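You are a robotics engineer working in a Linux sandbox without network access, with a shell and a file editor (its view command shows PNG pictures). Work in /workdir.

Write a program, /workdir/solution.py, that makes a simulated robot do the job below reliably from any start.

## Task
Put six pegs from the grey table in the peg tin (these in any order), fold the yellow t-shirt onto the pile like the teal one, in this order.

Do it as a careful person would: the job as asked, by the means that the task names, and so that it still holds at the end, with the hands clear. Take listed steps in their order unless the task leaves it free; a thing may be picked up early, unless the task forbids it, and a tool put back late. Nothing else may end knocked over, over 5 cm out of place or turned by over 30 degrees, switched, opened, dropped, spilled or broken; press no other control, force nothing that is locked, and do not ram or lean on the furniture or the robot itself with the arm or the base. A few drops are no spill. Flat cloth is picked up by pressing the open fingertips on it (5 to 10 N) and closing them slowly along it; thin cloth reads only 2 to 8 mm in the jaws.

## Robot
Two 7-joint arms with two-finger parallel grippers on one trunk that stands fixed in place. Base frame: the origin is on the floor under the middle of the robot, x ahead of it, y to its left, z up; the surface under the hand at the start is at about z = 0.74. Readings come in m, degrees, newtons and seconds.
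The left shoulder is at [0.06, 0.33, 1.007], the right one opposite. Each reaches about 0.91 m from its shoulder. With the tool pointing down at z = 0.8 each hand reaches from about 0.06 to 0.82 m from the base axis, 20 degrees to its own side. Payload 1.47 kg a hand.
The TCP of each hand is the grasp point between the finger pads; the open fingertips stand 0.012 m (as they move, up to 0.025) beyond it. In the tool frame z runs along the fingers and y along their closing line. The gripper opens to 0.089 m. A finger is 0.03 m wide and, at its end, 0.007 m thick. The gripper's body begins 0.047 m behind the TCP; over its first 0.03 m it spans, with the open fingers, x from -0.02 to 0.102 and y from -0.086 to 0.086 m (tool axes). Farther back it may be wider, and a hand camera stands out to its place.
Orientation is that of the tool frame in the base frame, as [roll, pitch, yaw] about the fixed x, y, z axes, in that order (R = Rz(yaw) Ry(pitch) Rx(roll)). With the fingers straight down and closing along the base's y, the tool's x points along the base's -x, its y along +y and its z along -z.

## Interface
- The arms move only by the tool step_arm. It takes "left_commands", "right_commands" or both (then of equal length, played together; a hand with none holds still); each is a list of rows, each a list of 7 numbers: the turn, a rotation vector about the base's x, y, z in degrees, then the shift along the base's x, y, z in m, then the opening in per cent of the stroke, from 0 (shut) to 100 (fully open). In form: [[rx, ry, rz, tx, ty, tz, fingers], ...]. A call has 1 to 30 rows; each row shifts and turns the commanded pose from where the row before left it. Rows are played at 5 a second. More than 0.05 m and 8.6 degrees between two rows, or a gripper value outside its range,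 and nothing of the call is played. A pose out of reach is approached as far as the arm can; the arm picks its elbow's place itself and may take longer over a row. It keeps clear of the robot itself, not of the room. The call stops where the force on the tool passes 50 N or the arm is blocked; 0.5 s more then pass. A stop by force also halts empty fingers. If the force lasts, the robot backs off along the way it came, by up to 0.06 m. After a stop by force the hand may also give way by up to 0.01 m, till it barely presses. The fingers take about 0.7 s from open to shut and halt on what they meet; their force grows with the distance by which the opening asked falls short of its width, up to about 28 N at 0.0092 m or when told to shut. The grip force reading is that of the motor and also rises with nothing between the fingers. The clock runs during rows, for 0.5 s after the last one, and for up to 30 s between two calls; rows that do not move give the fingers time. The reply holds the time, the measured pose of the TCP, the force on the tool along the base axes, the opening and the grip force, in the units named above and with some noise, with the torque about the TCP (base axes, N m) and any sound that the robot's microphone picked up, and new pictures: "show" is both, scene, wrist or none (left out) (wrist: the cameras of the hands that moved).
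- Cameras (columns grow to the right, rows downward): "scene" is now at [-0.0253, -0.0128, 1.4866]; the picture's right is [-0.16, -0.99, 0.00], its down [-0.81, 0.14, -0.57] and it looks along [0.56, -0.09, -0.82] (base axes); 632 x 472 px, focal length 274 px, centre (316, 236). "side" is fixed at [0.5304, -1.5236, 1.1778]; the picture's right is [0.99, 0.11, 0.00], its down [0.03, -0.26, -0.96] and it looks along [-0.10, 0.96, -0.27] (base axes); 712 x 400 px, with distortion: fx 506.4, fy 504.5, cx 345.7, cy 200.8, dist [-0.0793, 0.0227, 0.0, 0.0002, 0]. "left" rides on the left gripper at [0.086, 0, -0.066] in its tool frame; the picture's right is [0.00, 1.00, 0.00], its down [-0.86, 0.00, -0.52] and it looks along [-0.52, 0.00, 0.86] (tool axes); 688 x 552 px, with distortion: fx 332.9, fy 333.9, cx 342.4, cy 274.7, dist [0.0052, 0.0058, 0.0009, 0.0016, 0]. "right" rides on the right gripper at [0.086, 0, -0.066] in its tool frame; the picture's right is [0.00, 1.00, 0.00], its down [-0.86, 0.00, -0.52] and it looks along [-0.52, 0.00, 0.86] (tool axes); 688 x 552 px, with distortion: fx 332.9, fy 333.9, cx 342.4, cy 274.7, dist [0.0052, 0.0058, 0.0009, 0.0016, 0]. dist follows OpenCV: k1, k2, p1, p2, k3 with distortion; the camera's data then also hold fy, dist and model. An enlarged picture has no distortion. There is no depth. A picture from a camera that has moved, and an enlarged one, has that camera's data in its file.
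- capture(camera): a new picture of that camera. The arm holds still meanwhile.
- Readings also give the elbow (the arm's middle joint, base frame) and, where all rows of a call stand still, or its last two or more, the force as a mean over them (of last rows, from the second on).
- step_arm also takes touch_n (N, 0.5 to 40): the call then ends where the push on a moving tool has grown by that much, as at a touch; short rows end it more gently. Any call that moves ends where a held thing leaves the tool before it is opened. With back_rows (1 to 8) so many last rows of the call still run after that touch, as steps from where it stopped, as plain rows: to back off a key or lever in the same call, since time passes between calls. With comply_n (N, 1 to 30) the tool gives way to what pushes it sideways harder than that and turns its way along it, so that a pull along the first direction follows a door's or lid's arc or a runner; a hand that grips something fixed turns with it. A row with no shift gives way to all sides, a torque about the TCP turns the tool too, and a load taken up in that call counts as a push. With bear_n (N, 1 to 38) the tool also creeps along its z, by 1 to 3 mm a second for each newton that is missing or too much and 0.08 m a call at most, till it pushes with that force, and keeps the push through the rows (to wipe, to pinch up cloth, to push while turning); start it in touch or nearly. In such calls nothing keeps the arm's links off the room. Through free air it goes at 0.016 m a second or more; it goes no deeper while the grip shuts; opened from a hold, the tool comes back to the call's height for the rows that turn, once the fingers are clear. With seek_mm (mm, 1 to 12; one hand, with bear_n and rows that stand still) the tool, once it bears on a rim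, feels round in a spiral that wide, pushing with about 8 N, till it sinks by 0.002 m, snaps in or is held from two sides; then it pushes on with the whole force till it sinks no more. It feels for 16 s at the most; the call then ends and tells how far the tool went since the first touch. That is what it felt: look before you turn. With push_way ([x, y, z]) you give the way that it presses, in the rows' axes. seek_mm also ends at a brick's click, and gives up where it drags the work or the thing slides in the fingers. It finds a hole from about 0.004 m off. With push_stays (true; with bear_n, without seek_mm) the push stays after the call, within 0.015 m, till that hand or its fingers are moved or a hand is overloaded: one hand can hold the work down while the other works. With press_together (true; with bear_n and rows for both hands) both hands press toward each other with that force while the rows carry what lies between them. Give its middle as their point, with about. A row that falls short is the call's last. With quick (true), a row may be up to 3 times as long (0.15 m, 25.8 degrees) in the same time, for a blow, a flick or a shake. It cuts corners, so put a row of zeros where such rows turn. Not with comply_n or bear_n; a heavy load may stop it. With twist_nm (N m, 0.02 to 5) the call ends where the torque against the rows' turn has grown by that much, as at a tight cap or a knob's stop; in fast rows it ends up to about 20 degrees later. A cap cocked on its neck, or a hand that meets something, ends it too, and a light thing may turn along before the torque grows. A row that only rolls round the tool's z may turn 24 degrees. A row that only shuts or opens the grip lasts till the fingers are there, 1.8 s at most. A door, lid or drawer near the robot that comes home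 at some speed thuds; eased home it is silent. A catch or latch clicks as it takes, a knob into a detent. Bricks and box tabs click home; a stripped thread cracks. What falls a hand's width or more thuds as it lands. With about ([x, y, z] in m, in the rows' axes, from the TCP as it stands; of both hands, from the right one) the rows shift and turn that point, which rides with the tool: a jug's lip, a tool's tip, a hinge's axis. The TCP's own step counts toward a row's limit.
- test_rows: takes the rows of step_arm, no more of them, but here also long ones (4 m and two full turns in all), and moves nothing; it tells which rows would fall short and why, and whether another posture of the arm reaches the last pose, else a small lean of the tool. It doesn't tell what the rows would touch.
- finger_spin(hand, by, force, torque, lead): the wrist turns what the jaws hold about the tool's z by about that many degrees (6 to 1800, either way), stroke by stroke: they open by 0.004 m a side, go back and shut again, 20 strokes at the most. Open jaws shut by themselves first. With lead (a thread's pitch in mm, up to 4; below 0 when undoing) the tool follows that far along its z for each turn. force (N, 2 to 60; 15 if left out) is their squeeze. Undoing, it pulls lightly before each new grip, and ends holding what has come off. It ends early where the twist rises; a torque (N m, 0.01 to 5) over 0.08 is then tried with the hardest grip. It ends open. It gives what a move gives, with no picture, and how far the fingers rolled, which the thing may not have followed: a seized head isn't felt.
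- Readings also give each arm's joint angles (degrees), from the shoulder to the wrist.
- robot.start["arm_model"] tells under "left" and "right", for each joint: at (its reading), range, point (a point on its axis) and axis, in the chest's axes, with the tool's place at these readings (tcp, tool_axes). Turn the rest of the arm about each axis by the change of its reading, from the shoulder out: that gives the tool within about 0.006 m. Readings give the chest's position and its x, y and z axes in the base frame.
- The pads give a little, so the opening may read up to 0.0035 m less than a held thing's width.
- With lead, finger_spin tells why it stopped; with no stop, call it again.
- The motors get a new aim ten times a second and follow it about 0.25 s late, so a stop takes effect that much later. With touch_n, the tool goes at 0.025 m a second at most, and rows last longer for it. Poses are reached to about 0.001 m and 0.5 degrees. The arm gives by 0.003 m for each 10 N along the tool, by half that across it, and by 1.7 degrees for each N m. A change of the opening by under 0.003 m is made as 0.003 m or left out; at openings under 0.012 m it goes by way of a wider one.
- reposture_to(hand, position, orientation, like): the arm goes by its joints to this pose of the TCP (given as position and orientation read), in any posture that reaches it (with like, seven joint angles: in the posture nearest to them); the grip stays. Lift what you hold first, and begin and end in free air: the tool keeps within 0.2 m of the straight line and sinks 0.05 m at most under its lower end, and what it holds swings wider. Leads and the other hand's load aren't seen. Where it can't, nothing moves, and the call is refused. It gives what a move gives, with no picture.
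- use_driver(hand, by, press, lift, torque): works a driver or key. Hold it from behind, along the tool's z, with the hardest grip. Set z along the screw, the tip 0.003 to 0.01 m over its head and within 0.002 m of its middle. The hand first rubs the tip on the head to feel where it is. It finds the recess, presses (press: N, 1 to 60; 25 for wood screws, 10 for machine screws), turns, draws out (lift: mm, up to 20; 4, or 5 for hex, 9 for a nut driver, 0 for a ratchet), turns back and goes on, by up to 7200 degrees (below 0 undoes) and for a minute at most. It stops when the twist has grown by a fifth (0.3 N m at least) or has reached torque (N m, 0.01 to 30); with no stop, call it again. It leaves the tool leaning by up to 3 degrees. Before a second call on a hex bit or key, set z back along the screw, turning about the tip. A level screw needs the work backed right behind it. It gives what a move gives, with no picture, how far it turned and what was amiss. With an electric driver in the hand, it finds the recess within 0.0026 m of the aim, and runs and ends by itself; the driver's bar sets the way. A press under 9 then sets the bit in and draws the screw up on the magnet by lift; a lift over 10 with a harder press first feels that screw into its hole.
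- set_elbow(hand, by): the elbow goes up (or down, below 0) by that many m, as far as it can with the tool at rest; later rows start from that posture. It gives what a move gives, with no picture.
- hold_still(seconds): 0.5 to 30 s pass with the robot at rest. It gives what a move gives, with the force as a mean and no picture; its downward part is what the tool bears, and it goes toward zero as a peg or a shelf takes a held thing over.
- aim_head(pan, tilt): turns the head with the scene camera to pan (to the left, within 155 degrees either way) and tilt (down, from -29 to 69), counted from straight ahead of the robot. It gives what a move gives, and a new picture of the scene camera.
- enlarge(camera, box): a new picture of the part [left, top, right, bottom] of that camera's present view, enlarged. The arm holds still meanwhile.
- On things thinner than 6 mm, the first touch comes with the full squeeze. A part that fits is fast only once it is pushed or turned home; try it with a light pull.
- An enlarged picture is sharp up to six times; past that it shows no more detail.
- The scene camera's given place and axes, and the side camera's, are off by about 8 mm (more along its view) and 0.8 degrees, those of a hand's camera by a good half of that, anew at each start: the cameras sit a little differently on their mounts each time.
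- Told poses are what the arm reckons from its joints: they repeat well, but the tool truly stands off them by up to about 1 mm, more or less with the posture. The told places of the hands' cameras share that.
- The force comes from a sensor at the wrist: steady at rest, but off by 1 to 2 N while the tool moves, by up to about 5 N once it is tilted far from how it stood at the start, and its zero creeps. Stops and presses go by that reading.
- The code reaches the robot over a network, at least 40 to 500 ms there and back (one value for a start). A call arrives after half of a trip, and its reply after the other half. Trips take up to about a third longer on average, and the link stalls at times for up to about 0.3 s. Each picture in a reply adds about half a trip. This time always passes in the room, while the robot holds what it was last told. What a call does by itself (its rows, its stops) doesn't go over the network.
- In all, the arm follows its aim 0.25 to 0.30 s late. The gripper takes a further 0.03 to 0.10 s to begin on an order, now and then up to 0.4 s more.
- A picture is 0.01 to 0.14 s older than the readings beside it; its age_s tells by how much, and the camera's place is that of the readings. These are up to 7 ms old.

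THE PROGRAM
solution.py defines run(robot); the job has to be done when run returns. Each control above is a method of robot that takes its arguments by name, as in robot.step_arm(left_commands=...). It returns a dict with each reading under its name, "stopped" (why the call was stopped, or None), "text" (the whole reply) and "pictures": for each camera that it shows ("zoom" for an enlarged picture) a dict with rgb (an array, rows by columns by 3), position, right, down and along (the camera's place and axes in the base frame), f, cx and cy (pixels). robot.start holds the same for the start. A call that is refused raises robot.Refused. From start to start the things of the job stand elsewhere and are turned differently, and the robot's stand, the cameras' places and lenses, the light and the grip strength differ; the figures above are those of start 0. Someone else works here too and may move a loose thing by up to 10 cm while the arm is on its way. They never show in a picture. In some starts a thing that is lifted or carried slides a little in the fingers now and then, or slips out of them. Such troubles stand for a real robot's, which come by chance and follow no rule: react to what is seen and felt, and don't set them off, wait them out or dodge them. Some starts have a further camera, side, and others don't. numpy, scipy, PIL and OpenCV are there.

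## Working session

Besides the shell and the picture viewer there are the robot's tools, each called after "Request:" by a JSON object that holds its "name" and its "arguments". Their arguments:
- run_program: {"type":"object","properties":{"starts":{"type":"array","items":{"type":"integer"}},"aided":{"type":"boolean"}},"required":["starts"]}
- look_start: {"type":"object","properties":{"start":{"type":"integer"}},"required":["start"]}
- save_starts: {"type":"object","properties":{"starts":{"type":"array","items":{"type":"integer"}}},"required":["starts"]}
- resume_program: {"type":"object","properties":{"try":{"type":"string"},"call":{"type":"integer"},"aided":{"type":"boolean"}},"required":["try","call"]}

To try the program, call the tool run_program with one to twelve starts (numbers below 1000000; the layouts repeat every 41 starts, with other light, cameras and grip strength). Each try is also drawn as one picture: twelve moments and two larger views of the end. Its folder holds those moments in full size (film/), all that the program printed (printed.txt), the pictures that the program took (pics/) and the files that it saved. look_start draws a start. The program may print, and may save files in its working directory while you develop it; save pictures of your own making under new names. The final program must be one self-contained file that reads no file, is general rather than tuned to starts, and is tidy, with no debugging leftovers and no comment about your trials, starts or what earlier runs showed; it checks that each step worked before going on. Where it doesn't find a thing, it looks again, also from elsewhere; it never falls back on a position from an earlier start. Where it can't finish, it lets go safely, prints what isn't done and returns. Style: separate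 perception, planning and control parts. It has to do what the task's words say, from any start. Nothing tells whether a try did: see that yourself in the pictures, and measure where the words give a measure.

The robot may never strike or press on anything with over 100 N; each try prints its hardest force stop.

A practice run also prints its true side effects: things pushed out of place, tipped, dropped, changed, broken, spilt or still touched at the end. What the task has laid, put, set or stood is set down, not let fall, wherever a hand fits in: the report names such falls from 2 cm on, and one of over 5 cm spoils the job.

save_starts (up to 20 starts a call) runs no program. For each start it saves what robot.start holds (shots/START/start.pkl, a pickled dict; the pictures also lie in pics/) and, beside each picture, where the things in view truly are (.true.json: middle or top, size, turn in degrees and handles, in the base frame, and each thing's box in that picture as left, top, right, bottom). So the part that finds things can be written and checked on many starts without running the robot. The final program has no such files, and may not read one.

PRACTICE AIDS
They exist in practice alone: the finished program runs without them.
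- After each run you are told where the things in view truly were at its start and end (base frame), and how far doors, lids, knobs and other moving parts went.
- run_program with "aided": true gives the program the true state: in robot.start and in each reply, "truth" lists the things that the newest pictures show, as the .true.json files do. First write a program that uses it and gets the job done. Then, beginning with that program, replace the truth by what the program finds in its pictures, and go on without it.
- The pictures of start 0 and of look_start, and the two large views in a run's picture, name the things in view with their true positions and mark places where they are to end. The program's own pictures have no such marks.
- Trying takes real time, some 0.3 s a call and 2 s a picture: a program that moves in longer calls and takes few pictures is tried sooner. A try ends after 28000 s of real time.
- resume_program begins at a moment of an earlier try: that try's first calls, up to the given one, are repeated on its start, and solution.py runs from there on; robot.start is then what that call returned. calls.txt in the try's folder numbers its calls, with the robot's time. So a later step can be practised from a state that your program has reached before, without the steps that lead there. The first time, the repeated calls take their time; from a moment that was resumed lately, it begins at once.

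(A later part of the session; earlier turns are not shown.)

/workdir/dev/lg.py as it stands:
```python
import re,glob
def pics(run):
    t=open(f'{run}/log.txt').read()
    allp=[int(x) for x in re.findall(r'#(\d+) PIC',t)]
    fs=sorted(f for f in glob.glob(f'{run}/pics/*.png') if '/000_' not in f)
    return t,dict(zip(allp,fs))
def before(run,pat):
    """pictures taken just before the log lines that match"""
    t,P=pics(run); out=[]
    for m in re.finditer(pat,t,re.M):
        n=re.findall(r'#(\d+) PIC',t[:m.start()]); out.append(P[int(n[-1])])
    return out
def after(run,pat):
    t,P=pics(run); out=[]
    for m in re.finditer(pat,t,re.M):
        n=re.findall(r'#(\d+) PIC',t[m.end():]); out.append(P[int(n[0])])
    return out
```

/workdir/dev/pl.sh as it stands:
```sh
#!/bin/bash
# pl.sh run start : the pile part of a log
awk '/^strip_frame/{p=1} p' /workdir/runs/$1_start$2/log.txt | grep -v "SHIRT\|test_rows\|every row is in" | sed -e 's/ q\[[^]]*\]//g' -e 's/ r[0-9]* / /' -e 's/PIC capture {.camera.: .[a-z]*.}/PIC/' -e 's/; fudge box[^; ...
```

```bash
cd /workdir; cat dev/parts/1_perc.py dev/parts/1_percb.py; cat dev/hook.py dev/x2.py dev/build.sh dev/ed.py
```

```text
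# ---------------------------------------------------------------- perception

class View:
    """A picture with its camera's geometry, corrected by a mount error (turn in radians, shift)."""

    def __init__(self, picture, mount=np.zeros(6)):
        self.picture = picture
        told = Rotation.from_matrix([picture["right"], picture["down"], picture["along"]])
        self.axes = (Rotation.from_rotvec(mount[:3]) * told).as_matrix()
        self.place = np.array(picture["position"]) + told.inv().apply(mount[3:])

    def rays(self, xy, z):
        """Points at height z over the table, in the camera's axes."""
        return (np.concatenate([xy, np.full_like(xy[..., :1], TABLE + z)], -1) - self.place) @ self.axes.T

    def ground(self, rays, z):
        """Where rays in the camera's axes meet the level z."""
        rays = rays @ self.axes
        return self.place[:2] + rays[:, :2] * ((TABLE + z - self.place[2]) / rays[:, 2:])

    def pixels(self, xy, z):
        rays, picture = self.rays(xy, z), self.picture
        x, y = np.moveaxis(np.clip(rays[..., :2] / np.maximum(rays[..., 2:], 1e-3), -3, 3), -1, 0)
        k1, k2, p1, p2, k3 = picture.get("dist", (0,) * 5)
        r2 = x * x + y * y
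        gain = 1 + r2 * (k1 + r2 * (k2 + r2 * k3))
        column = x * gain + 2 * p1 * x * y + p2 * (r2 + 2 * x * x)
        row = y * gain + 2 * p2 * x * y + p1 * (r2 + 2 * y * y)
        return (np.float32(column * picture["f"] + picture["cx"]),
                np.float32(row * picture.get("fy", picture["f"]) + picture["cy"]))


def chroma(rgb):
    """Log ratios of red to green and green to blue, which hardly change with the light's strength."""
    log = np.log(np.float32(rgb) + 4)
    return log[..., :2] - log[..., 1:]


def grey_point(rgb):
    """The colour cast of a picture, read off its grey parts."""
    small = cv2.resize(rgb, None, fx=0.25, fy=0.25, interpolation=cv2.INTER_AREA).reshape(-1, 3)
    tint = chroma(small)
    grey = (np.linalg.norm(tint, axis=1) < 0.28) & (small.max(axis=1) > 25) & (small.max(axis=1) < 245)
    return np.median(tint[grey], axis=0) if grey.sum() > 300 else np.zeros(2)


class Plan:
    """A view redrawn from straight above at height z: rows run along a box's u, columns along its v."""

    def __init__(self, view, window, z, cell=0.001):
        self.window, self.cell = window, cell
        u, v = np.meshgrid(*(np.arange(-side / 2, side / 2, cell) for side in window.size), indexing="ij")
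        self.xy = window.at(u, v)
        columns, rows = view.pixels(self.xy, z)
        rgb = view.picture["rgb"]
        self.rgb = cv2.remap(rgb, columns, rows, cv2.INTER_LINEAR)
        self.seen = (columns > 1) & (rows > 1) & (columns < rgb.shape[1] - 2) & (rows < rgb.shape[0] - 2)
        self.light = np.float32(self.rgb.max(axis=2))
        tint = chroma(cv2.GaussianBlur(np.float32(self.rgb), (0, 0), 0.8)) - grey_point(rgb)
        self.red, self.yellow = np.moveaxis(tint * self.seen[..., None], -1, 0)

    def place(self, cells):
        """Places of (row, column) pairs."""
        local = np.asarray(cells) * self.cell - self.window.size / 2
        return self.window.at(local[..., 0], local[..., 1])


def calibrate(pictures, window):
    """The mount error of a hand camera that makes its pictures of the flat shirt agree."""
    level = 0.004
    sift = cv2.SIFT_create(3000, contrastThreshold=0.02)
    views, marks = [View(picture) for picture in pictures], []
    for view in views:
        plan = Plan(view, window, level)
        cloth = cv2.dilate(np.uint8(plan.yellow > 0.7), np.ones((5, 5))) & cv2.erode(np.uint8(plan.seen), np.ones((15, 15)))
        grey = cv2.createCLAHE(3.0).apply(plan.rgb[..., 1])
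        points, codes = sift.detectAndCompute(grey, cloth)
        marks.append((plan.place([point.pt[::-1] for point in points]) if len(points) > 1 else None, codes))
    pairs = []
    for i, (first, first_codes) in enumerate(marks):
        for j, (second, second_codes) in enumerate(marks[:i]):
            if first is None or second is None:
                continue
            near = np.uint8(np.linalg.norm(first[:, None] - second, axis=2) < 0.03)
            found = [(two[0].queryIdx, two[0].trainIdx)
                     for two in cv2.BFMatcher().knnMatch(first_codes, second_codes, 2, mask=near)
                     if len(two) == 2 and two[0].distance < 0.7 * two[1].distance]
            if len(found) >= 10:
                a, b = np.transpose(found)
                pairs.append((i, views[i].rays(first[a], level), j, views[j].rays(second[b], level)))
    if len(pairs) < 2:
        return None
    spread = np.array([0.008] * 3 + [0.004] * 3)

    def misfit(mount):
        views = [View(picture, mount) for picture in pictures]
        gaps = [(views[i].ground(a, level) - views[j].ground(b, level)).ravel() for i, a, j, b in pairs]
        return np.concatenate([*gaps, 0.001 * mount / spread])

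    mount = np.zeros(6)
    for scale in (0.004, 0.001):
        mount = least_squares(misfit, mount, loss="cauchy", f_scale=scale, x_scale=spread).x
    return mount if np.median(np.abs(misfit(mount))) < 0.0015 else None


def ramp(value, low, high):
    return np.clip((value - low) / (high - low), 0, 1)


def is_yellow(plan):
    """Yellow cloth; brown floor has much the same hue, but is darker."""
    hue = (plan.yellow > 0.55) & (plan.red < 0.29 * plan.yellow + 0.02)
    return hue & (plan.light > 0.3 * np.percentile(plan.light[hue], 97)) if hue.any() else hue


def is_teal(plan):
    return (plan.red < -0.45) & (plan.yellow > -0.28)


def is_red(plan):
    return (plan.red > 0.75) & (plan.red > 0.9 * plan.yellow)


def woodiness(plan):
    share = plan.red / np.maximum(plan.yellow, 0.05)
    wood = ramp(plan.red, 0.09, 0.19) * ramp(plan.yellow, 0.1, 0.2) * ramp(share, 0.25, 0.33) * ramp(plan.red, 0.75, 0.55)
    return cv2.morphologyEx(np.float32(wood), cv2.MORPH_CLOSE, np.ones((3, 3)))


def brightest_patch(plan, mask, least_area):
    """The brightest large patch of a mask with its holes filled, or None."""
    mask = cv2.morphologyEx(np.uint8(mask), cv2.MORPH_OPEN, np.ones((3, 3)))
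    outlines = cv2.findContours(mask, cv2.RETR_EXTERNAL, cv2.CHAIN_APPROX_SIMPLE)[0]
    patches = [cv2.drawContours(np.zeros_like(mask), [outline], 0, 1, cv2.FILLED) > 0
               for outline in outlines if cv2.contourArea(outline) * plan.cell ** 2 > least_area]
    return max(patches, key=lambda patch: plan.light[patch].mean(), default=None)


def bounding_box(points, about=0.0):
    """The smallest rectangle round points, turned by less than 45 degrees from a direction."""
    angle = about + wrap(cv2.minAreaRect(np.float32(points))[2] - about, 90)
    return box_along(points, angle)


def box_along(points, angle):
    frame = Frame(np.zeros(2), angle)
    local = frame.local(points)
    low, high = np.percentile(local, [0.1, 99.9], axis=0)
    return Box(frame.at(*(low + high) / 2), angle, *(high - low))


def find_pegs(view, window):
    """The pegs that lie in a window, on the table or on cloth."""
    plan = Plan(view, window, PEG_WIDTH / 2 + 0.001, 0.002)
    wood = np.where(plan.seen, woodiness(plan), 0.6).astype(np.float32)
    steps = np.arange(-38, 39) * plan.cell
    around = np.dstack(np.meshgrid(steps, steps, indexing="ij"))
    angles = np.arange(0, 180, 7.5)
    scores = []
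    for angle in angles:
        along, across = np.moveaxis(np.abs(Frame(np.zeros(2), angle).local(around)), -1, 0)
        body = (along < 0.044) & (across < 0.005)
        flanks = (along < 0.044) & (across > 0.012) & (across < 0.018)
        ends = (along > 0.057) & (along < 0.073) & (across < 0.007)
        kernel = body / body.sum() - 0.8 * flanks / flanks.sum() - ends / ends.sum()
        scores.append(cv2.filter2D(wood, -1, np.float32(kernel), borderType=cv2.BORDER_REPLICATE))
    best, turn = np.max(scores, axis=0), angles[np.argmax(scores, axis=0)]
    pegs = []
    while best.max() > 0.5:
        row, column = np.unravel_index(best.argmax(), best.shape)
        near = np.s_[max(row - 40, 0):row + 41, max(column - 40, 0):column + 41]
        peg = Box(plan.xy[row, column], window.angle + turn[row, column], PEG_LENGTH, PEG_WIDTH)
        best[near][peg.distance(plan.xy[near]) < 0.004] = 0
        for _ in range(2):
            peg = centre_peg(peg, plan.xy[near], wood[near])
        if is_peg(peg, plan, wood, near) and all(norm(peg.origin - other.origin) > 0.012 for other in pegs):
            pegs.append(peg)
    return pegs


def is_peg(peg, plan, wood, near):
    """A peg is light wood all through and ends on table, cloth or tin, unlike floor boards or the table's edge."""
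    red, yellow, light = plan.red[near], plan.yellow[near], plan.light[near]
    distance = peg.distance(plan.xy[near])
    body, ring = distance < -0.003, (distance > 0.005) & (distance < 0.016)
    if not body.any() or not plan.seen[near][body].all() or wood[near][body].mean() < 0.75:
        return False
    tint, shine = np.median(red[body]), np.median(light[body])
    grey = (np.abs(red) < 0.45 * tint) & (np.abs(yellow) < 0.25) & (light > 0.35 * shine) & (light < 1.4 * shine)
    support = grey | (is_yellow(plan)[near] & (light < 2.5 * shine)) | is_red(plan)[near] | is_teal(plan)[near]
    u, v = np.moveaxis(peg.local(plan.xy[near]), -1, 0)
    ends = [(way * u > 0.057) & (way * u < 0.078) & (np.abs(v) < 0.005) for way in (1, -1)]
    clear = max(support[end].mean() if end.any() else 0 for end in ends)
    return tint > 0.15 and support[ring].mean() > 0.5 and clear > 0.8


def centre_peg(peg, xy, wood):
    inside = (peg.distance(xy) < 0.004) & (wood > 0.3)
    if inside.sum() < 20:
        return peg
    centre = np.average(xy[inside], axis=0, weights=wood[inside])
    axis = np.linalg.eigh(np.cov(xy[inside].T, aweights=wood[inside]))[1][:, 1]
    return replace(peg, origin=centre, angle=heading(axis))


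def footprint(view, window, colour, levels, least_area, cell=0.002):
    """The points covered by an upright thing: those that show its colour at its foot and at its top."""
    plans = [Plan(view, window, z, cell) for z in levels]
    patches = [brightest_patch(plan, colour(plan), least_area) for plan in plans]
    if any(patch is None for patch in patches):
        return None
    common = np.all(patches, axis=0)
    if common.sum() * cell ** 2 < least_area:
        return None
    rim = cv2.dilate(np.uint8(common), np.ones((5, 5))) > 0
    return plans[0].xy[common] if all(plan.seen[rim].all() for plan in plans) else None


def find_tin(view, window):
    points = footprint(view, window, is_red, (0.01, TIN_HEIGHT), 0.01)
    tin = points is not None and bounding_box(points)
    return tin if tin and 0.125 < tin.size.min() and tin.size.max() < 0.19 else None


def find_pile(view, window):
    """The teal shirt on top of the pile; u points to its collar."""
    points = footprint(view, window, is_teal, (PILE_HEIGHT - 0.014, PILE_HEIGHT - 0.006), 0.025, 0.001)
    pile = points is not None and square_up(points, bounding_box(points, window.angle), (0.1, 0.7))
    return pile if pile and 0.2 < pile.length < 0.27 and 0.165 < pile.width < 0.22 else None


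def fit_line(u, v):
    """Slope and offset of a line through points, heedless of a few that stray."""
    return least_squares(lambda line: np.polyval(line, u) - v, [0, np.median(v)], loss="cauchy", f_scale=0.002).x


def side_lines(points, box, span):
    """The right and left edges of a patch, over a span of the box's length, as lines v = a u + b."""
    u, v = box.local(points).T
    stations = (np.linspace(*span, 20) - 0.5) * box.length
    slices = [(station, v[np.abs(u - station) < 0.002]) for station in stations]
    edges = np.array([(station, cut.min(), cut.max()) for station, cut in slices if len(cut)])
    return [fit_line(edges[:, 0], edges[:, side]) for side in (1, 2)]


def square_up(points, box, span):
    """The box round points that runs along their two straight sides."""
    right, left = side_lines(points, box, span)
    return box_along(points, box.angle + np.degrees(np.arctan((right[0] + left[0]) / 2)))


def find_cloth(view, window, level=0.004, cell=0.001):
    """The points covered by the yellow shirt, if all of it is in view."""
    return footprint(view, window, is_yellow, (level,), 0.02, cell)


def find_shirt(view, window):
    """The frame at the middle of the spread shirt's hem; u points to its collar."""
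    points = find_cloth(view, window)
    if points is None:
        return None
    box = square_up(points, box_along(points, window.angle), BODY)
    right, left = side_lines(points, box, BODY)
    if not (0.3 < left[1] - right[1] < 0.37 and 0.4 < box.length < 0.49):
        return None
    return Frame(box.at(hem_of(points, box), (left[1] + right[1]) / 2), box.angle)


def hem_of(points, box):
    """How far along a box the near edge of a patch lies."""
    u, v = box.local(points).T
    return float(np.median([u[np.abs(v - line) < 0.003].min() for line in np.linspace(-0.06, 0.06, 7)]))


def lies_by_cloth(view, peg):
    return bool(is_yellow(Plan(view, replace(peg, length=0.04, width=0.06), 0.003)).mean() > 0.15)


def tin_is_at(view, tin):
    """Whether the red in a close view fills the tin's rim and stays inside it."""
    plan = Plan(view, replace(tin, length=0.35, width=0.35), TIN_HEIGHT, 0.002)
    distance = tin.distance(plan.xy)[is_red(plan)]
    return np.sum(distance < 0) * plan.cell ** 2 > 0.005 and np.sum(distance > 0.012) * plan.cell ** 2 < 0.0003


def find_packet(view, window):
    """The folded yellow shirt on the pile."""
    points = footprint(view, window, is_yellow, (PILE_HEIGHT + 0.012, PILE_HEIGHT + 0.02), 0.02, 0.001)
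    return None if points is None else square_up(points, box_along(points, window.angle), (0.1, 0.7))


def shirt_by_right_side(points, near):
    """The frame of a shirt whose left side is folded under, from its hem and its right side."""
    right = side_lines(points, box_along(points, near.angle), BODY)[0]
    box = box_along(points, near.angle + np.degrees(np.arctan(right[0])))
    right = side_lines(points, box, BODY)[0]
    return Frame(box.at(hem_of(points, box), right[1] + SHIRT_WIDTH / 2), box.angle)


def strip_frame(points, near):
    """The frame of a shirt with both sides folded under."""
    span = (0.1, 0.8)
    box = square_up(points, box_along(points, near.angle), span)
    right, left = side_lines(points, box, span)
    return Frame(box.at(hem_of(points, box), (left[1] + right[1]) / 2), box.angle)


# ---- development hooks
import time as _time, json as _json, traceback as _tb
_LOG = open("log.txt", "w")
_T0 = _time.time()
def note(*a): print(*a, file=_LOG, flush=True)
def fmt(b):
    if b is None: return None
    if isinstance(b, Pose): return f"P({b.xy[0]:.3f},{b.xy[1]:.3f},{b.z:.3f} y{b.yaw:.0f} l{b.lean[0]:.0f},{b.lean[1]:.0f} o{b.opening})"
    if isinstance(b, Push): return f"Push({b.hand[0]} c{fmt(b.contact)} s{fmt(b.shift)} f{b.facing:.0f} l{b.ahead},{b.aside} o{b.opening:.3f})"
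    if isinstance(b, Box): return f"B({b.origin[0]:.3f},{b.origin[1]:.3f} a{b.angle:.1f} {b.length:.3f}x{b.width:.3f})"
    if isinstance(b, Frame): return f"F({b.origin[0]:.3f},{b.origin[1]:.3f} a{b.angle:.1f})"
    if isinstance(b, (list, tuple)): return "[" + ",".join(str(fmt(x)) for x in b) + "]"
    if isinstance(b, dict): return "{" + ",".join(f"{k}:{fmt(x)}" for k, x in b.items()) + "}"
    if isinstance(b, np.ndarray): return str(b.round(4).tolist()) if b.size < 9 else f"arr{b.shape}"
    if isinstance(b, float): return f"{b:.4g}"
    if isinstance(b, (str, int, bool, np.bool_)): return str(b)
    return "_"
TRUTH = {}
class Spy:
    def __init__(s, r): s.r, s.start, s.Refused, s.n = r, r.start, r.Refused, 0
    def __getattr__(s, name):
        def call(**k):
            s.n += 1
            try: out = getattr(s.r, name)(**k)
            except Exception as e:
                note("  REFUSED", name, e); raise
            if name == "step_arm":
                line = f"  #{s.n} t{out['time_s']:.0f} r{_time.time()-_T0:.0f} {[x for x in k if 'commands' not in x] or ''}"
                for h in HANDS:
                    if h + "_commands" in k:
                        a = Arms.__new__(Arms); a.state = out
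                        line += f" {h[0]}{len(k[h+'_commands'])} {fmt(replace(a.pose(h), opening=out[h+'_opening']))} F{out[h+'_ft_force']} q{np.round(out[h+'_joint angles']).astype(int).tolist()}".replace(", ", ",")
                note(line)
            if name in ("step_arm", "test_rows"):
                for l in out["text"].split("\n"):
                    if not l.startswith(("time_s", "left_", "right_", "chest", "head pan", "left joints", "right joints")): note("   TEXT", l[:330])
            if name == "reposture_to": note(f"  #{s.n} t{out['time_s']:.0f} r{_time.time()-_T0:.0f} REPOSTURE", k["hand"], np.round(out[k["hand"] + "_joint angles"]).astype(int).tolist(), out["stopped"])
            if name in ("capture", "enlarge", "aim_head"):
                t = out.get("truth") or []
                t = t["things"] if isinstance(t, dict) else t
                TRUTH.clear(); TRUTH.update({x["name"]: x for x in t})
                note(f"  #{s.n} PIC {name} {k}", "; ".join(f"{x['name'][-12:]} {(x.get('centre') or x.get('top'))} {x.get('yaw', '')}" for x in t if name == "capture" and x["name"] != "peg" and "mailer" not in x["name"]))
                if name == "capture" and "yellow t-shirt" in TRUTH and TRUTH["yellow t-shirt"].get("lies_open", 1) < 0.97: note("   SHIRT", _json.dumps(TRUTH["yellow t-shirt"]))
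            return out
        return call
def _trace(owner, name, f):
    def g(*a, **k):
        out = f(*a, **k)
        note(name, fmt([x for x in a if fmt(x) != "_"]), "->", fmt(out))
        return out
    if owner is None: globals()[name] = g
    else: setattr(owner, name, g)
for _n in "find_pegs find_tin find_pile find_shirt calibrate tin_is_at place_between_hands find_packet plan_push shirt_by_right_side strip_frame".split():
    if _n in globals(): _trace(None, _n, globals()[_n])
for _n in "pick_up grasp set_down loose_pegs search".split(): _trace(PegJob, _n, getattr(PegJob, _n))
for _n in "fold_side fold_onto fetch_pile return_pile".split(): _trace(ShirtJob, _n, getattr(ShirtJob, _n))
_run = run
def run(robot):
    robot = Spy(robot)
    try: _run(robot)
    except Exception:
        note(_tb.format_exc()); print("CRASH")
    note("END")
#!/bin/bash
# build.sh [tail]: with no tail, the clean program
cd /workdir/dev
if [ -n "$1" ]; then cat parts/*.py hook.py $1 > ../solution.py; else cat parts/*.py > ../solution.py; fi
python3 -m py_compile ../solution.py && wc -l ../solution.py; rm -rf ../__pycache__
def sub(f,*pairs):
    s=open(f).read()
    for a,b in pairs:
        assert a in s,(f,a); s=s.replace(a,b)
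    open(f,'w').write(s)
def cut(f,a,b,new):
    s=open(f).read(); i=s.index(a); j=s.index(b,i) if b else len(s)
    open(f,'w').write(s[:i]+new+s[j:])
H,V,W,P,C,J=['/workdir/dev/parts/'+n for n in ('0_head.py','1_perc.py','1_percb.py','2_plan.py','3_ctrl.py','4_job.py')]
```

```bash
cd /workdir; dev/pl.sh 014 180 | cut -c1-260 | head -60
```

```text
strip_frame [arr(70523, 2),F(0.311,0.045 a0.3)] -> F(0.307,0.040 a-0.1)
  #217 t368 REPOSTURE left [-40, -30, -2, 132, -1, 78, -101] None
  #218 t371 REPOSTURE right [-1, 4, -6, 103, 0, 63, 0] None
  #219 t373  r1 P(0.599,-0.398,0.277 y-7 l10,-1 o0.0885) F[-0.2,-0.4,0.2]
  #221 PIC peg tin [0.854, 0.449, 0.744] -100.0; llow t-shirt [0.537, 0.04, 0.747] ; teal t-shirt [0.589, -0.397, 0.771] -101.0; blue t-shirt [0.599, -0.399, 0.75] -104.0
find_pile [B(0.589,-0.396 a-10.8 0.550x0.550)] -> B(0.589,-0.396 a-10.8 0.214x0.177)
plan_push [B(0.589,-0.396 a-10.8 0.214x0.177),arr(165, 2),arr(165,),-10.79,False,B(0.529,0.040 a-0.1 0.445x0.182)] -> Push(r c[0.7047, -0.4208] s[-0.1565, 0.0335] f169 l0,0 o0.089)
  #222 t376 REPOSTURE right [-7, 49, -3, 52, 2, 77, 2] None
  #223 t378  r2 P(0.746,-0.428,0.101 y-11 l-0,0 o0.0885) F[-0.3,-0.1,0.3]
  #224 t379  r4 P(0.745,-0.428,-0.010 y-11 l0,-0 o0.0885) F[-0.2,0.1,0.2]
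  #225 t386 ['touch_n'] r30 P(0.605,-0.400,-0.008 y-11 l-0,0 o0.0885) F[1.1,-0.4,0.5]
  #226 t388 ['touch_n'] r9 P(0.561,-0.390,-0.009 y-11 l-0,0 o0.0885) F[0.2,-0.1,0.3]
  #227 t390  r4 P(0.576,-0.394,0.109 y-11 l-0,0 o0.0885) F[-0.2,-0.1,0.2]
  #228 t391  r2 P(0.576,-0.394,0.161 y-11 l-0,0 o0.0885) F[0.0,-0.1,-0.5]
  #229 t392 REPOSTURE right [-5, -27, 0, 134, 0, 64, 0] None
  #231 PIC peg tin [0.854, 0.449, 0.744] -100.0; llow t-shirt [0.537, 0.04, 0.747] ; teal t-shirt [0.428, -0.37, 0.771] -98.0; blue t-shirt [0.438, -0.373, 0.75] -101.0
find_pile [B(0.433,-0.363 a-10.8 0.550x0.550)] -> B(0.428,-0.369 a-7.4 0.213x0.177)
fetch_pile [B(0.589,-0.396 a-10.8 0.214x0.177),F(0.307,0.040 a-0.1)] -> B(0.428,-0.369 a-7.4 0.213x0.177)
  #232 t396 REPOSTURE right [-40, -30, -2, 132, -1, 78, -102] None
  #233 t402 REPOSTURE left [-19, 10, 45, 117, 0, 53, 115] None
  #234 t403  l3 P(0.512,0.101,0.055 y90 l-0,-8 o0.0483) F[0.0,0.5,0.5]
  #235 t408 REPOSTURE right [-14, 21, 51, 108, -11, 54, 131] None
  #236 t410  r3 P(0.511,-0.020,0.054 y-90 l-0,8 o0.0483) F[-0.4,-0.3,0.3]
  #238 t411  l4 P(0.512,0.099,0.005 y90 l-0,-8 o0.0483) F[0.0,0.8,2.4] r4 P(0.512,-0.020,0.006 y-90 l-0,8 o0.0483) F[-0.5,-1.1,1.8]
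  #239 t415 ['bear_n'] l8 P(0.514,0.098,0.006 y90 l0,-8 o0.0072) F[0.1,0.2,9.5] r8 P(0.514,-0.017,0.006 y-90 l0,8 o0.0072) F[-0.6,-0.5,8.0]
  #240 t420  l18 P(0.573,-0.326,0.299 y83 l21,-36 o0.0063) F[0.2,-1.6,1.0] r18 P(0.559,-0.447,0.299 y-97 l1,8 o0.0072) F[-0.1,0.4,-0.1]
  #241 t424  l14 P(0.345,-0.297,0.058 y83 l-1,-8 o0.006) F[1.0,0.0,1.2] r14 P(0.329,-0.417,0.058 y-98 l1,8 o0.0075) F[0.5,0.0,1.0]
  #242 t426  l4 P(0.327,-0.295,0.098 y83 l-1,-8 o0.0273) F[-0.3,0.4,0.3] r4 P(0.310,-0.414,0.097 y-97 l1,8 o0.0276) F[-0.3,-0.2,-0.3]
  #243 t428  l2 P(0.326,-0.295,0.160 y83 l-1,-8 o0.0273) F[-0.2,0.1,0.1] r2 P(0.310,-0.414,0.160 y-97 l1,8 o0.0276) F[-0.5,-0.4,0.2]
  #244 t434 REPOSTURE left [-40, -30, -2, 132, -1, 78, -102] None
fold_onto [B(0.428,-0.369 a-7.4 0.213x0.177),F(0.307,0.040 a-0.1)] -> None
  #245 t436 REPOSTURE right [-6, -27, 0, 128, 0, 69, 1] None
  #246 t437  r1 P(0.445,-0.371,0.308 y-7 l10,-1 o0.0888) F[-0.3,0.2,0.2]
  #248 PIC peg tin [0.854, 0.449, 0.744] -100.0; llow t-shirt [0.419, -0.364, 0.796] ; teal t-shirt [0.428, -0.37, 0.771] -98.0; blue t-shirt [0.438, -0.373, 0.75] -101.0
find_packet [B(0.428,-0.369 a-7.4 0.500x0.500)] -> B(0.429,-0.363 a-4.9 0.231x0.197)
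plan_push [B(0.428,-0.369 a-7.4 0.213x0.177),arr(190, 2),arr(190,),-10.79,True] -> Push(l c[0.322, -0.35] s[0.0689, -0.0123] f-11 l13,-20 o0.013)
  #249 t442 REPOSTURE right [-40, -30, -2, 132, -1, 78, -102] None
  REFUSED reposture_to it found no way there; nothing moved
  #251 t447  l20 P(0.267,-0.240,0.170 y-179 l8,-20 o0.0132) F[0.1,-0.2,1.0]
   TEXT left hand out of reach, approached as far as the arm can: row 19 (row 19: the arm would meet the other arm; short by 0.023 m and 3.0 degrees)
  #252 t448  l3 P(0.267,-0.241,0.168 y-179 l9,-20 o0.0132) F[0.2,0.1,1.2]
   TEXT left hand out of reach, approached as far as the arm can: row 1 (row 1: the arm would meet the other arm; short by 0.027 m and 3.0 degrees)
  #253 t450  l6 P(0.266,-0.242,0.167 y-179 l9,-20 o0.0132) F[0.2,-0.3,1.0]
   TEXT left hand out of reach, approached as far as the arm can: row 1 (row 1: the arm would meet the other arm; short by 0.034 m and 2.0 degrees)
  #254 t451 ['touch_n'] l30 P(0.268,-0.245,0.163 y-179 l9,-20 o0.0132) F[0.3,-0.2,1.2]
   TEXT left hand out of reach, approached as far as the arm can: row 2 (row 2: the arm would meet the other arm; short by 0.005 m and 0.0 degrees)
  #255 t452 ['touch_n'] l25 P(0.268,-0.244,0.163 y-179 l9,-20 o0.0132) F[0.4,-0.1,1.3]
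   TEXT left hand out of reach, approached as far as the arm can: row 1 (row 1: the arm would meet the other arm; short by 0.005 m and 0.0 degrees)
  #256 t452  l4 P(0.268,-0.244,0.163 y-179 l9,-20 o0.0132) F[0.3,-0.1,1.3]
   TEXT left hand out of reach, approached as far as the arm can: row 1 (row 1: the arm would meet the other arm; short by 0.017 m and 0.0 degrees)
  #257 t456 REPOSTURE left [-40, -30, -2, 132, -1, 78, -102] None
  #258 t459 REPOSTURE right [-6, -13, 0, 117, 0, 66, -1] None
  #260 PIC peg tin [0.854, 0.449, 0.744] -100.0; llow t-shirt [0.419, -0.364, 0.796] ; teal t-shirt [0.428, -0.37, 0.771] -98.0; blue t-shirt [0.438, -0.373, 0.75] -101.0
find_packet [B(0.498,-0.375 a-4.9 0.500x0.500)] -> B(0.430,-0.363 a-4.5 0.237x0.197)
plan_push [B(0.429,-0.369 a-7.0 0.237x0.197),arr(190, 2),arr(190,),-10.79,True] -> Push(l c[0.3231, -0.347] s[0.0685, -0.0143] f-11 l13,-20 o0.013)
  #261 t463 REPOSTURE right [-40, -30, -2, 132, -1, 78, -102] None
  REFUSED reposture_to it found no way there; nothing moved
  #263 t468  l20 P(0.268,-0.240,0.169 y-179 l9,-20 o0.0132) F[0.2,-0.4,1.0]
   TEXT left hand out of reach, approached as far as the arm can: row 19 (row 19: the arm would meet the other arm; short by 0.02 m and 3.0 degrees)
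  #264 t470  l2 P(0.267,-0.241,0.169 y-179 l9,-20 o0.0132) F[0.0,-0.1,1.1]
```

```bash
cd /workdir; cat dev/ev.py dev/pp.py dev/pl.sh dev/t8.py; cd dev; python3 ev.py 014 p 6
```

```text
"""ev.py run which starts... : plan views of strip (s), first packet (p), last packet (e) with the true teal outline"""
import sys,re,json,glob
for f in sorted(glob.glob('/workdir/dev/parts/[01]*.py')): exec(open(f).read())
from cam import load
from lg import pics
from mont import *
pre,which,cols=sys.argv[1],sys.argv[2],int(sys.argv[3]); ims=[]
S=sys.argv[4:] or [r.split('start')[1] for r in sorted(glob.glob(f'/workdir/runs/{pre}_start*'))]
num=r'(-?[\d.]+)'
def box(txt):
    m=re.search(rf'[BF]\({num},{num} a{num}(?: {num}x{num})?',txt); g=[float(x or 0) for x in m.groups()]
    return Box(np.array(g[:2]),*g[2:])
for s in S:
    run=f'/workdir/runs/{pre}_start{s}'; t,P=pics(run)
    mounts=[np.array(eval(l.split('-> ')[-1])) for l in t.split('\n') if l.startswith('calibrate') and not l.endswith('None')]
    M=dict(zip(('right','left'),mounts))
    for w in which:
        pat={'s':'^strip_frame.*-> F.*$','h':'^shirt_by_right_side.*-> F.*$'}.get(w,'^find_packet.*-> B.*$')
        ms=list(re.finditer(pat,t,re.M))
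        if not ms: continue
        m=ms[0 if w=='p' else -1]; b=box(m[0].split('->')[1])
        pm=list(re.finditer(r'#(\d+) PIC.*',t[:m.start()]))[-1]; f=P[int(pm[1])]
        v=View(load(f),M.get(f.split('_')[-1][:-4],np.zeros(6)))
        if w in 'sh':
            win=Box(b.at(0.22),b.angle,0.5,0.3 if w=='s' else 0.56); pl=Plan(v,win,0.006,0.0014); im=pl.rgb.copy(); lines=[Box(b.at(0.2225),b.angle,0.445,0.189)]
        else:
            lines=[]
            for n in ('teal','blue'):
                q=re.search(n+rf' t-shirt \[{num}, {num}, \S+ {num}',pm[0])
                if q: lines.append(Box(np.array([float(q[1]),float(q[2])]),float(q[3])+90,0.229,0.189))
            win=replace(lines[0] if lines else b,length=0.3,width=0.28); pl=Plan(v,win,0.058,0.001); im=pl.rgb.copy()
            sj=re.search(r'SHIRT (.*)',t[pm.end():m.end()])
            if sj and lines:
                j=json.loads(sj[1]); L=lines[0].local
                ye=pl.xy[brightest_patch(pl,is_yellow(pl),0.02)]; lo,hi=np.percentile(L(ye),[0.1,99.9],axis=0)
                mm=lambda a:np.round(1000*np.array(a)).astype(int).tolist()
                print(s,w,'over near,far,right,left',mm([-lo[0]-.1145,hi[0]-.1145,-lo[1]-.0945,hi[1]-.0945]),'corners',mm(L(np.array(j['corners'])[:,:2])),'neck',mm(L(j['neck'][:2])),'top',j['top_z'],'blue',mm(L(lines[-1].origin)),round(lines[-1].angle-lines[0].angle))
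        for l,c in zip(lines,((0,255,255),(60,60,255))):
            pts=(win.local(l.corners)+win.size/2)/pl.cell
            cv2.polylines(im,[np.int32(pts[:,::-1].round())],True,c,1)
        im=np.ascontiguousarray(im[::-1,::-1]); cv2.putText(im,f'{s}{w}',(3,14),0,0.5,(255,0,255),1); ims.append(im)
save('/workdir/dev/m0.png',mont(ims,cols))
import re,sys,numpy as np
# table of pushes: lean, opening, shift, end z, force, motion of teal / blue / yellow along the shift
for s in sys.argv[2:]:
    t=open(f'/workdir/runs/{sys.argv[1]}_start{s}/log.txt').read()
    t=t[t.find('strip_frame'):]
    def st(line):
        o={}
        for k,n in (('t','teal t-shirt'),('b','blue t-shirt'),('y','llow t-shirt')):
            m=re.search(n+r' \[([^\]]*)\] ?(-?[\d.]*)',line)
            if m: o[k]=(np.array(eval(m[1]))[:2],float(m[2] or 0))
        return o
    L=t.split('\n'); last=None
    for i,l in enumerate(L):
        if ' PIC ' in l and 'teal' in l: last=st(l)
        m=re.search(r'(True|False).*Push\(\w? ?c\[(.*?)\] s\[(.*?)\] f(\S+) l(\S+) o(\S+)\)',l)
        if m:
            sh=np.array(eval(m[3])); u=sh/np.linalg.norm(sh)
            mv=[x for x in L[i+1:i+12] if re.search(r' r\d+ P\(',x)]
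            k=[x for x in mv if float(re.search(r'P\([^,]*,[^,]*,(\S+)',x)[1])<0.04]
            z=F=''
            if k: z=re.search(r'P\([^,]*,[^,]*,(\S+)',k[0])[1]; F=re.search(r'F(\[.*?\])',k[0])[1]
            nx=[x for x in L[i+1:] if ' PIC ' in x and 'teal' in x]
            d=''
            if nx and last:
                n=st(nx[0]); v=np.array([-u[1],u[0]])
                for q in 'bty':
                    if q in n and q in last and (q!='y' or m[1]=='True'): e=n[q][0]-last[q][0]; d+=f" {q}({1000*e@u:.0f},{1000*e@v:.0f},{n[q][1]-last[q][1]:.0f})"
            print(s,m[1][0],f"f{m[4]} l{m[5]} o{m[6]} len{1000*np.linalg.norm(sh):.0f} sl{(np.degrees(np.arctan2(u[1],u[0]))-float(m[4])+180)%360-180:.0f} z{z} F{F}{d}")
#!/bin/bash
# pl.sh run start : the pile part of a log
awk '/^strip_frame/{p=1} p' /workdir/runs/$1_start$2/log.txt | grep -v "SHIRT\|test_rows\|every row is in" | sed -e 's/ q\[[^]]*\]//g' -e 's/ r[0-9]* / /' -e 's/PIC capture {.camera.: .[a-z]*.}/PIC/' -e 's/; fudge box[^;]*//' | cut -c1-${3:-230}
# offline check of the fold and push planning on all layouts
import glob,json,time,sys
for f in sorted(glob.glob('/workdir/dev/parts/*.py')): exec(open(f).read())
L=json.load(open('layouts.json'))
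class A:
    def __getattr__(s,n): return lambda *a,**k: None
t0=time.time()
for k,T in L.items():
    if sys.argv[1:] and k not in sys.argv[1:]: continue
    sh=Frame(np.array(T['shirt'][:2]),T['shirt'][2]).moved(-.232); out=[k]
    for line,side,drag in ((sh.moved(v=.09),1,.02),(sh.moved(v=-.067),-1,0)):
        o=side_folds(line,side,drag)
        if not o: out.append('NOFOLD'); continue
        (n,rn),(f,rf)=o[0].items(); out.append('%s%d/%d'%(f[0],norm(rf[0].lean),rf[0].yaw))
    strip=sh.moved(v=.023); home=Box(np.array(T['teal'][:2]),T['teal'][2],.214,.177)
    j=ShirtJob(A(),A(),None); cur=[home]
    def push(p):
        out.append(p.hand[0]+'%d:%.0f(%d,%d,s%d)'%(round(wrap(p.facing-home.angle)/90),100*norm(p.shift),p.ahead,p.aside,wrap(heading(p.shift)-p.facing))+'!'*(not all(reaches(p.hand,q) for q in (p.pose(0,.028),p.pose(1)))))
    j.push=push; j.look_at_pile=j.look_at_packet=lambda n:n
    try:
        pile=j.fetch_pile(home,strip); r=half_fold(strip,pile,8)
        out.append('| %.2f l%d e%d y%d|'%(lay_reach(pile,pile.origin),max(norm(p.lean) for p in r['left']),norm(r['left'][-1].lean),r['left'][0].yaw)+'!'*(not all(reaches(h,p) for h in HANDS for p in r[h])))
        j.return_pile(pile,pile,home,strip)
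    except Trouble as e: out.append(str(e))
    print(*out)
print(time.time()-t0)
168 p over near,far,right,left [-3, 7, 6, 12] corners [[-104, 76], [-101, -80], [100, -97], [88, 107]] neck [111, 12] top 0.816 blue [12, 0] -2
175 p over near,far,right,left [0, -1, 2, -2] corners [[-104, -86], [100, -96], [101, 83], [-112, 71]] neck [104, -8] top 0.82 blue [9, 0] -3
176 p over near,far,right,left [0, 3, 6, -7] corners [[-103, 78], [-106, -82], [92, -102], [100, 84]] neck [109, -4] top 0.817 blue [15, -6] 0
179 p over near,far,right,left [-1, 0, 13, 3] corners [[-102, 76], [-99, -81], [96, -99], [94, 100]] neck [105, 11] top 0.823 blue [6, -6] -2
180 p over near,far,right,left [1, 2, -4, 15] corners [[-105, -81], [108, -76], [99, 93], [-105, 77]] neck [106, 4] top 0.818 blue [10, -2] -3
184 p over near,far,right,left [-1, 8, -7, 6] corners [[-104, -81], [110, -78], [94, 100], [-105, 76]] neck [111, 11] top 0.818 blue [14, -4] -3
186 p over near,far,right,left [-6, 7, 7, 2] corners [[-101, 85], [-105, -71], [106, -80], [102, 95]] neck [113, 5] top 0.817 blue [13, 2] -2
187 p over near,far,right,left [1, 1, -11, -3] corners [[-111, 74], [-105, -83], [105, -85], [97, 92]] neck [103, 2] top 0.821 blue [13, -4] -1
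190 p over near,far,right,left [-7, 2, 13, 4] corners [[-104, -80], [110, -88], [95, 97], [-102, 75]] neck [107, -12] top 0.82 blue [17, -8] -1
192 p over near,far,right,left [4, 1, -3, 8] corners [[-108, 74], [-99, -85], [100, -86], [92, 103]] neck [103, 4] top 0.821 blue [5, -3] 0
196 p over near,far,right,left [-3, 2, 2, 3] corners [[-109, 77], [-107, -80], [109, -78], [102, 87]] neck [105, -1] top 0.821 blue [10, 1] -2
201 p over near,far,right,left [0, 3, -1, 13] corners [[-108, -86], [105, -78], [96, 108], [-110, 82]] neck [108, 1] top 0.817 blue [14, -6] 0
```

View /workdir/dev/m0.png

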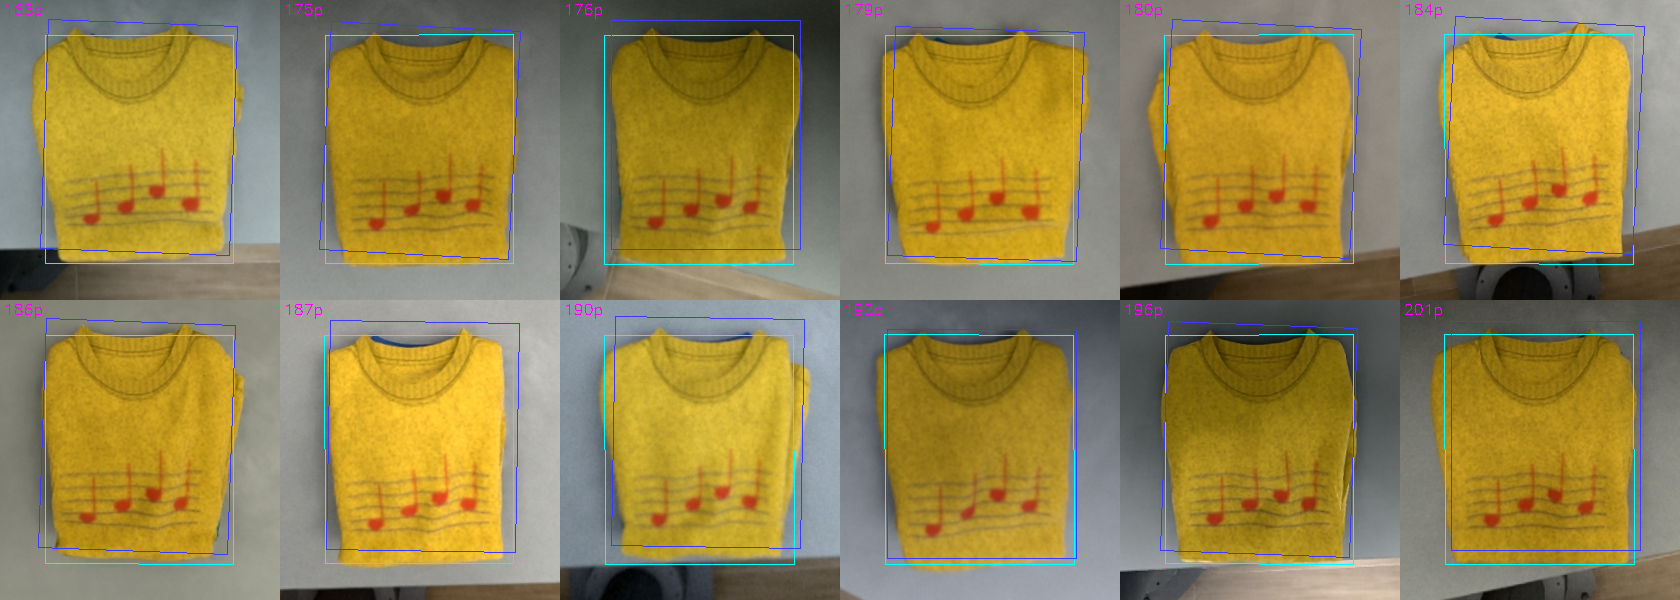

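```bash
cd /workdir; python3 dev/pp.py 014 176 184 190 179 186 201 187 192 175 | grep " T "; cd dev; cp m0.png m1.png; for s in 168 180 196 176 184 190 179 186 201 187 192 175; do echo $s $(grep -c REFUSED ../runs/014_start$s/log.txt) $(grep -c "out of reach" ../runs/014_start$s/log.txt) $(grep -c "fall short" ../runs/014_start$s/log.txt); done
```

```text
176 T f-70 l13,0 o0.078 len228 sl1 z-0.004 F[0.0,-0.3,0.0] b(224,-1,2) t(227,-1,2) y(245,-1,0)
176 T f21 l13,0 o0.078 len163 sl-7 z-0.002 F[-0.2,0.0,0.1] b(94,5,2) t(100,8,3) y(105,8,0)
176 T f21 l13,0 o0.078 len60 sl-15 z-0.004 F[0.1,-0.1,0.5] b(59,4,3) t(59,6,3) y(64,7,0)
184 T f-16 l13,0 o0.066 len150 sl-16 z-0.000 F[0.3,1.1,0.0] b(14,3,2) t(20,6,2) y(21,5,0)
184 T f-104 l13,0 o0.078 len89 sl9 z-0.003 F[0.1,1.3,0.2] b(90,-11,-5) t(92,-11,-5) y(96,-11,0)
184 T f-18 l13,0 o0.078 len234 sl7 z-0.003 F[-0.1,0.9,0.0] b(114,-10,-4) t(114,-12,-4) y(119,-14,0)
184 T f-19 l13,0 o0.078 len115 sl15 z-0.002 F[0.6,1.1,0.2] b(40,-8,-3) t(41,-10,-3) y(44,-11,0)
184 T f-19 l13,0 o0.077 len71 sl18 z-0.003 F[0.0,1.6,0.2] b(35,-8,-3) t(36,-9,-3) y(37,-10,0)
184 T f-19 l13,0 o0.078 len31 sl1 z-0.003 F[0.0,0.9,0.6] b(17,3,3) t(16,4,3) y(16,5,0)
184 T f71 l13,0 o0.078 len25 sl-20 z-0.003 F[0.3,0.7,0.2] b(16,5,5) t(17,7,5) y(19,7,0)
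184 T f-19 l13,0 o0.078 len17 sl7 z-0.003 F[0.2,1.1,0.1] b(25,-5,-3) t(25,-6,-3) y(26,-6,0)
190 T f-89 l13,0 o0.078 len183 sl4 z-0.002 F[0.5,-0.1,-0.1] b(178,-3,1) t(180,-4,0) y(195,-6,0)
190 T f1 l13,0 o0.078 len160 sl-9 z-0.002 F[0.6,0.2,-0.2] b(102,10,2) t(110,12,4) y(120,8,0)
190 T f1 l13,0 o0.078 len41 sl-12 z-0.003 F[0.3,0.1,0.0] b(46,5,2) t(45,3,2) y(48,5,0)
179 T f-60 l13,0 o0.078 len73 sl-5 z-0.003 F[0.6,0.5,0.0] b(74,-0,-5) t(72,-0,-5) y(76,-0,0)
186 T f-80 l13,5 o0.039 len70 sl4 z0.005 F[0.0,-0.3,2.0] b(73,-5,-4) t(72,-6,-5) y(76,-6,0)
186 T f-80 l13,0 o0.078 len162 sl6 z-0.003 F[0.4,-0.4,0.6] b(166,-6,-1) t(165,-6,0) y(174,-7,0)
186 T f100 l13,-5 o0.039 len13 sl-26 z0.005 F[0.7,-0.5,0.0] b(5,1,1) t(5,1,1) y(5,0,0)
201 T f-16 l13,0 o0.078 len169 sl-2 z-0.002 F[-0.5,0.1,0.2] b(157,-0,-3) t(164,-2,-3) y(178,0,0)
201 T f-107 l13,0 o0.078 len133 sl12 z-0.002 F[-0.1,0.2,0.6] b(129,-15,-5) t(132,-13,-5) y(140,-14,0)
201 T f-17 l13,0 o0.078 len12 sl4 z-0.003 F[-0.5,0.0,0.0] b(23,-3,-1) t(23,-3,-1) y(25,-3,0)
201 T f73 l13,0 o0.078 len10 sl22 z-0.002 F[-0.7,0.0,0.5] b(7,2,1) t(7,2,1) y(8,2,0)
187 T f-89 l13,0 o0.078 len225 sl8 z-0.002 F[0.0,0.2,0.4] b(222,-12,0) t(220,-12,0) y(233,-12,0)
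187 T f1 l13,0 o0.078 len106 sl1 z-0.002 F[-0.2,0.1,0.0] b(18,2,1) t(23,2,2) y(26,1,0)
187 T f1 l13,0 o0.078 len80 sl-0 z-0.002 F[-0.1,0.0,0.2] b(33,3,1) t(33,2,1) y(35,2,0)
187 T f1 l13,0 o0.078 len46 sl-2 z-0.004 F[-0.1,0.0,0.2] b(29,-2,-1) t(29,-1,-1) y(31,-2,0)
187 T f1 l13,0 o0.078 len16 sl2 z-0.003 F[-0.2,0.0,0.3] b(22,-3,0) t(23,-2,-1) y(23,-2,0)
192 T f-65 l13,0 o0.078 len126 sl0 z-0.003 F[-1.5,-0.2,0.2] b(18,-3,-4) t(20,-5,-4) y(20,-4,0)
192 T f-65 l13,0 o0.078 len104 sl3 z-0.003 F[-1.2,-0.3,0.3] b(65,0,-1) t(64,-0,0) y(69,-1,0)
192 T f-65 l13,0 o0.078 len35 sl4 z-0.002 F[-1.3,-0.8,0.1] b(42,-2,1) t(43,-1,0) y(45,-1,0)
175 T f-7 l13,-10 o0.016 len70 sl7 z F b(71,-9,-3) t(72,-7,-3) y(76,-6,0)
175 T f-7 l13,0 o0.067 len22 sl24 z-0.000 F[-0.1,-0.2,0.5] b(26,-7,-2) t(27,-8,-2) y(29,-9,0)
168 1 5 0
180 10 60 0
196 10 60 0
176 0 1 0
184 0 0 0
190 0 0 0
179 0 0 0
186 0 0 0
201 0 0 0
187 0 0 0
192 0 0 0
175 0 0 0
```

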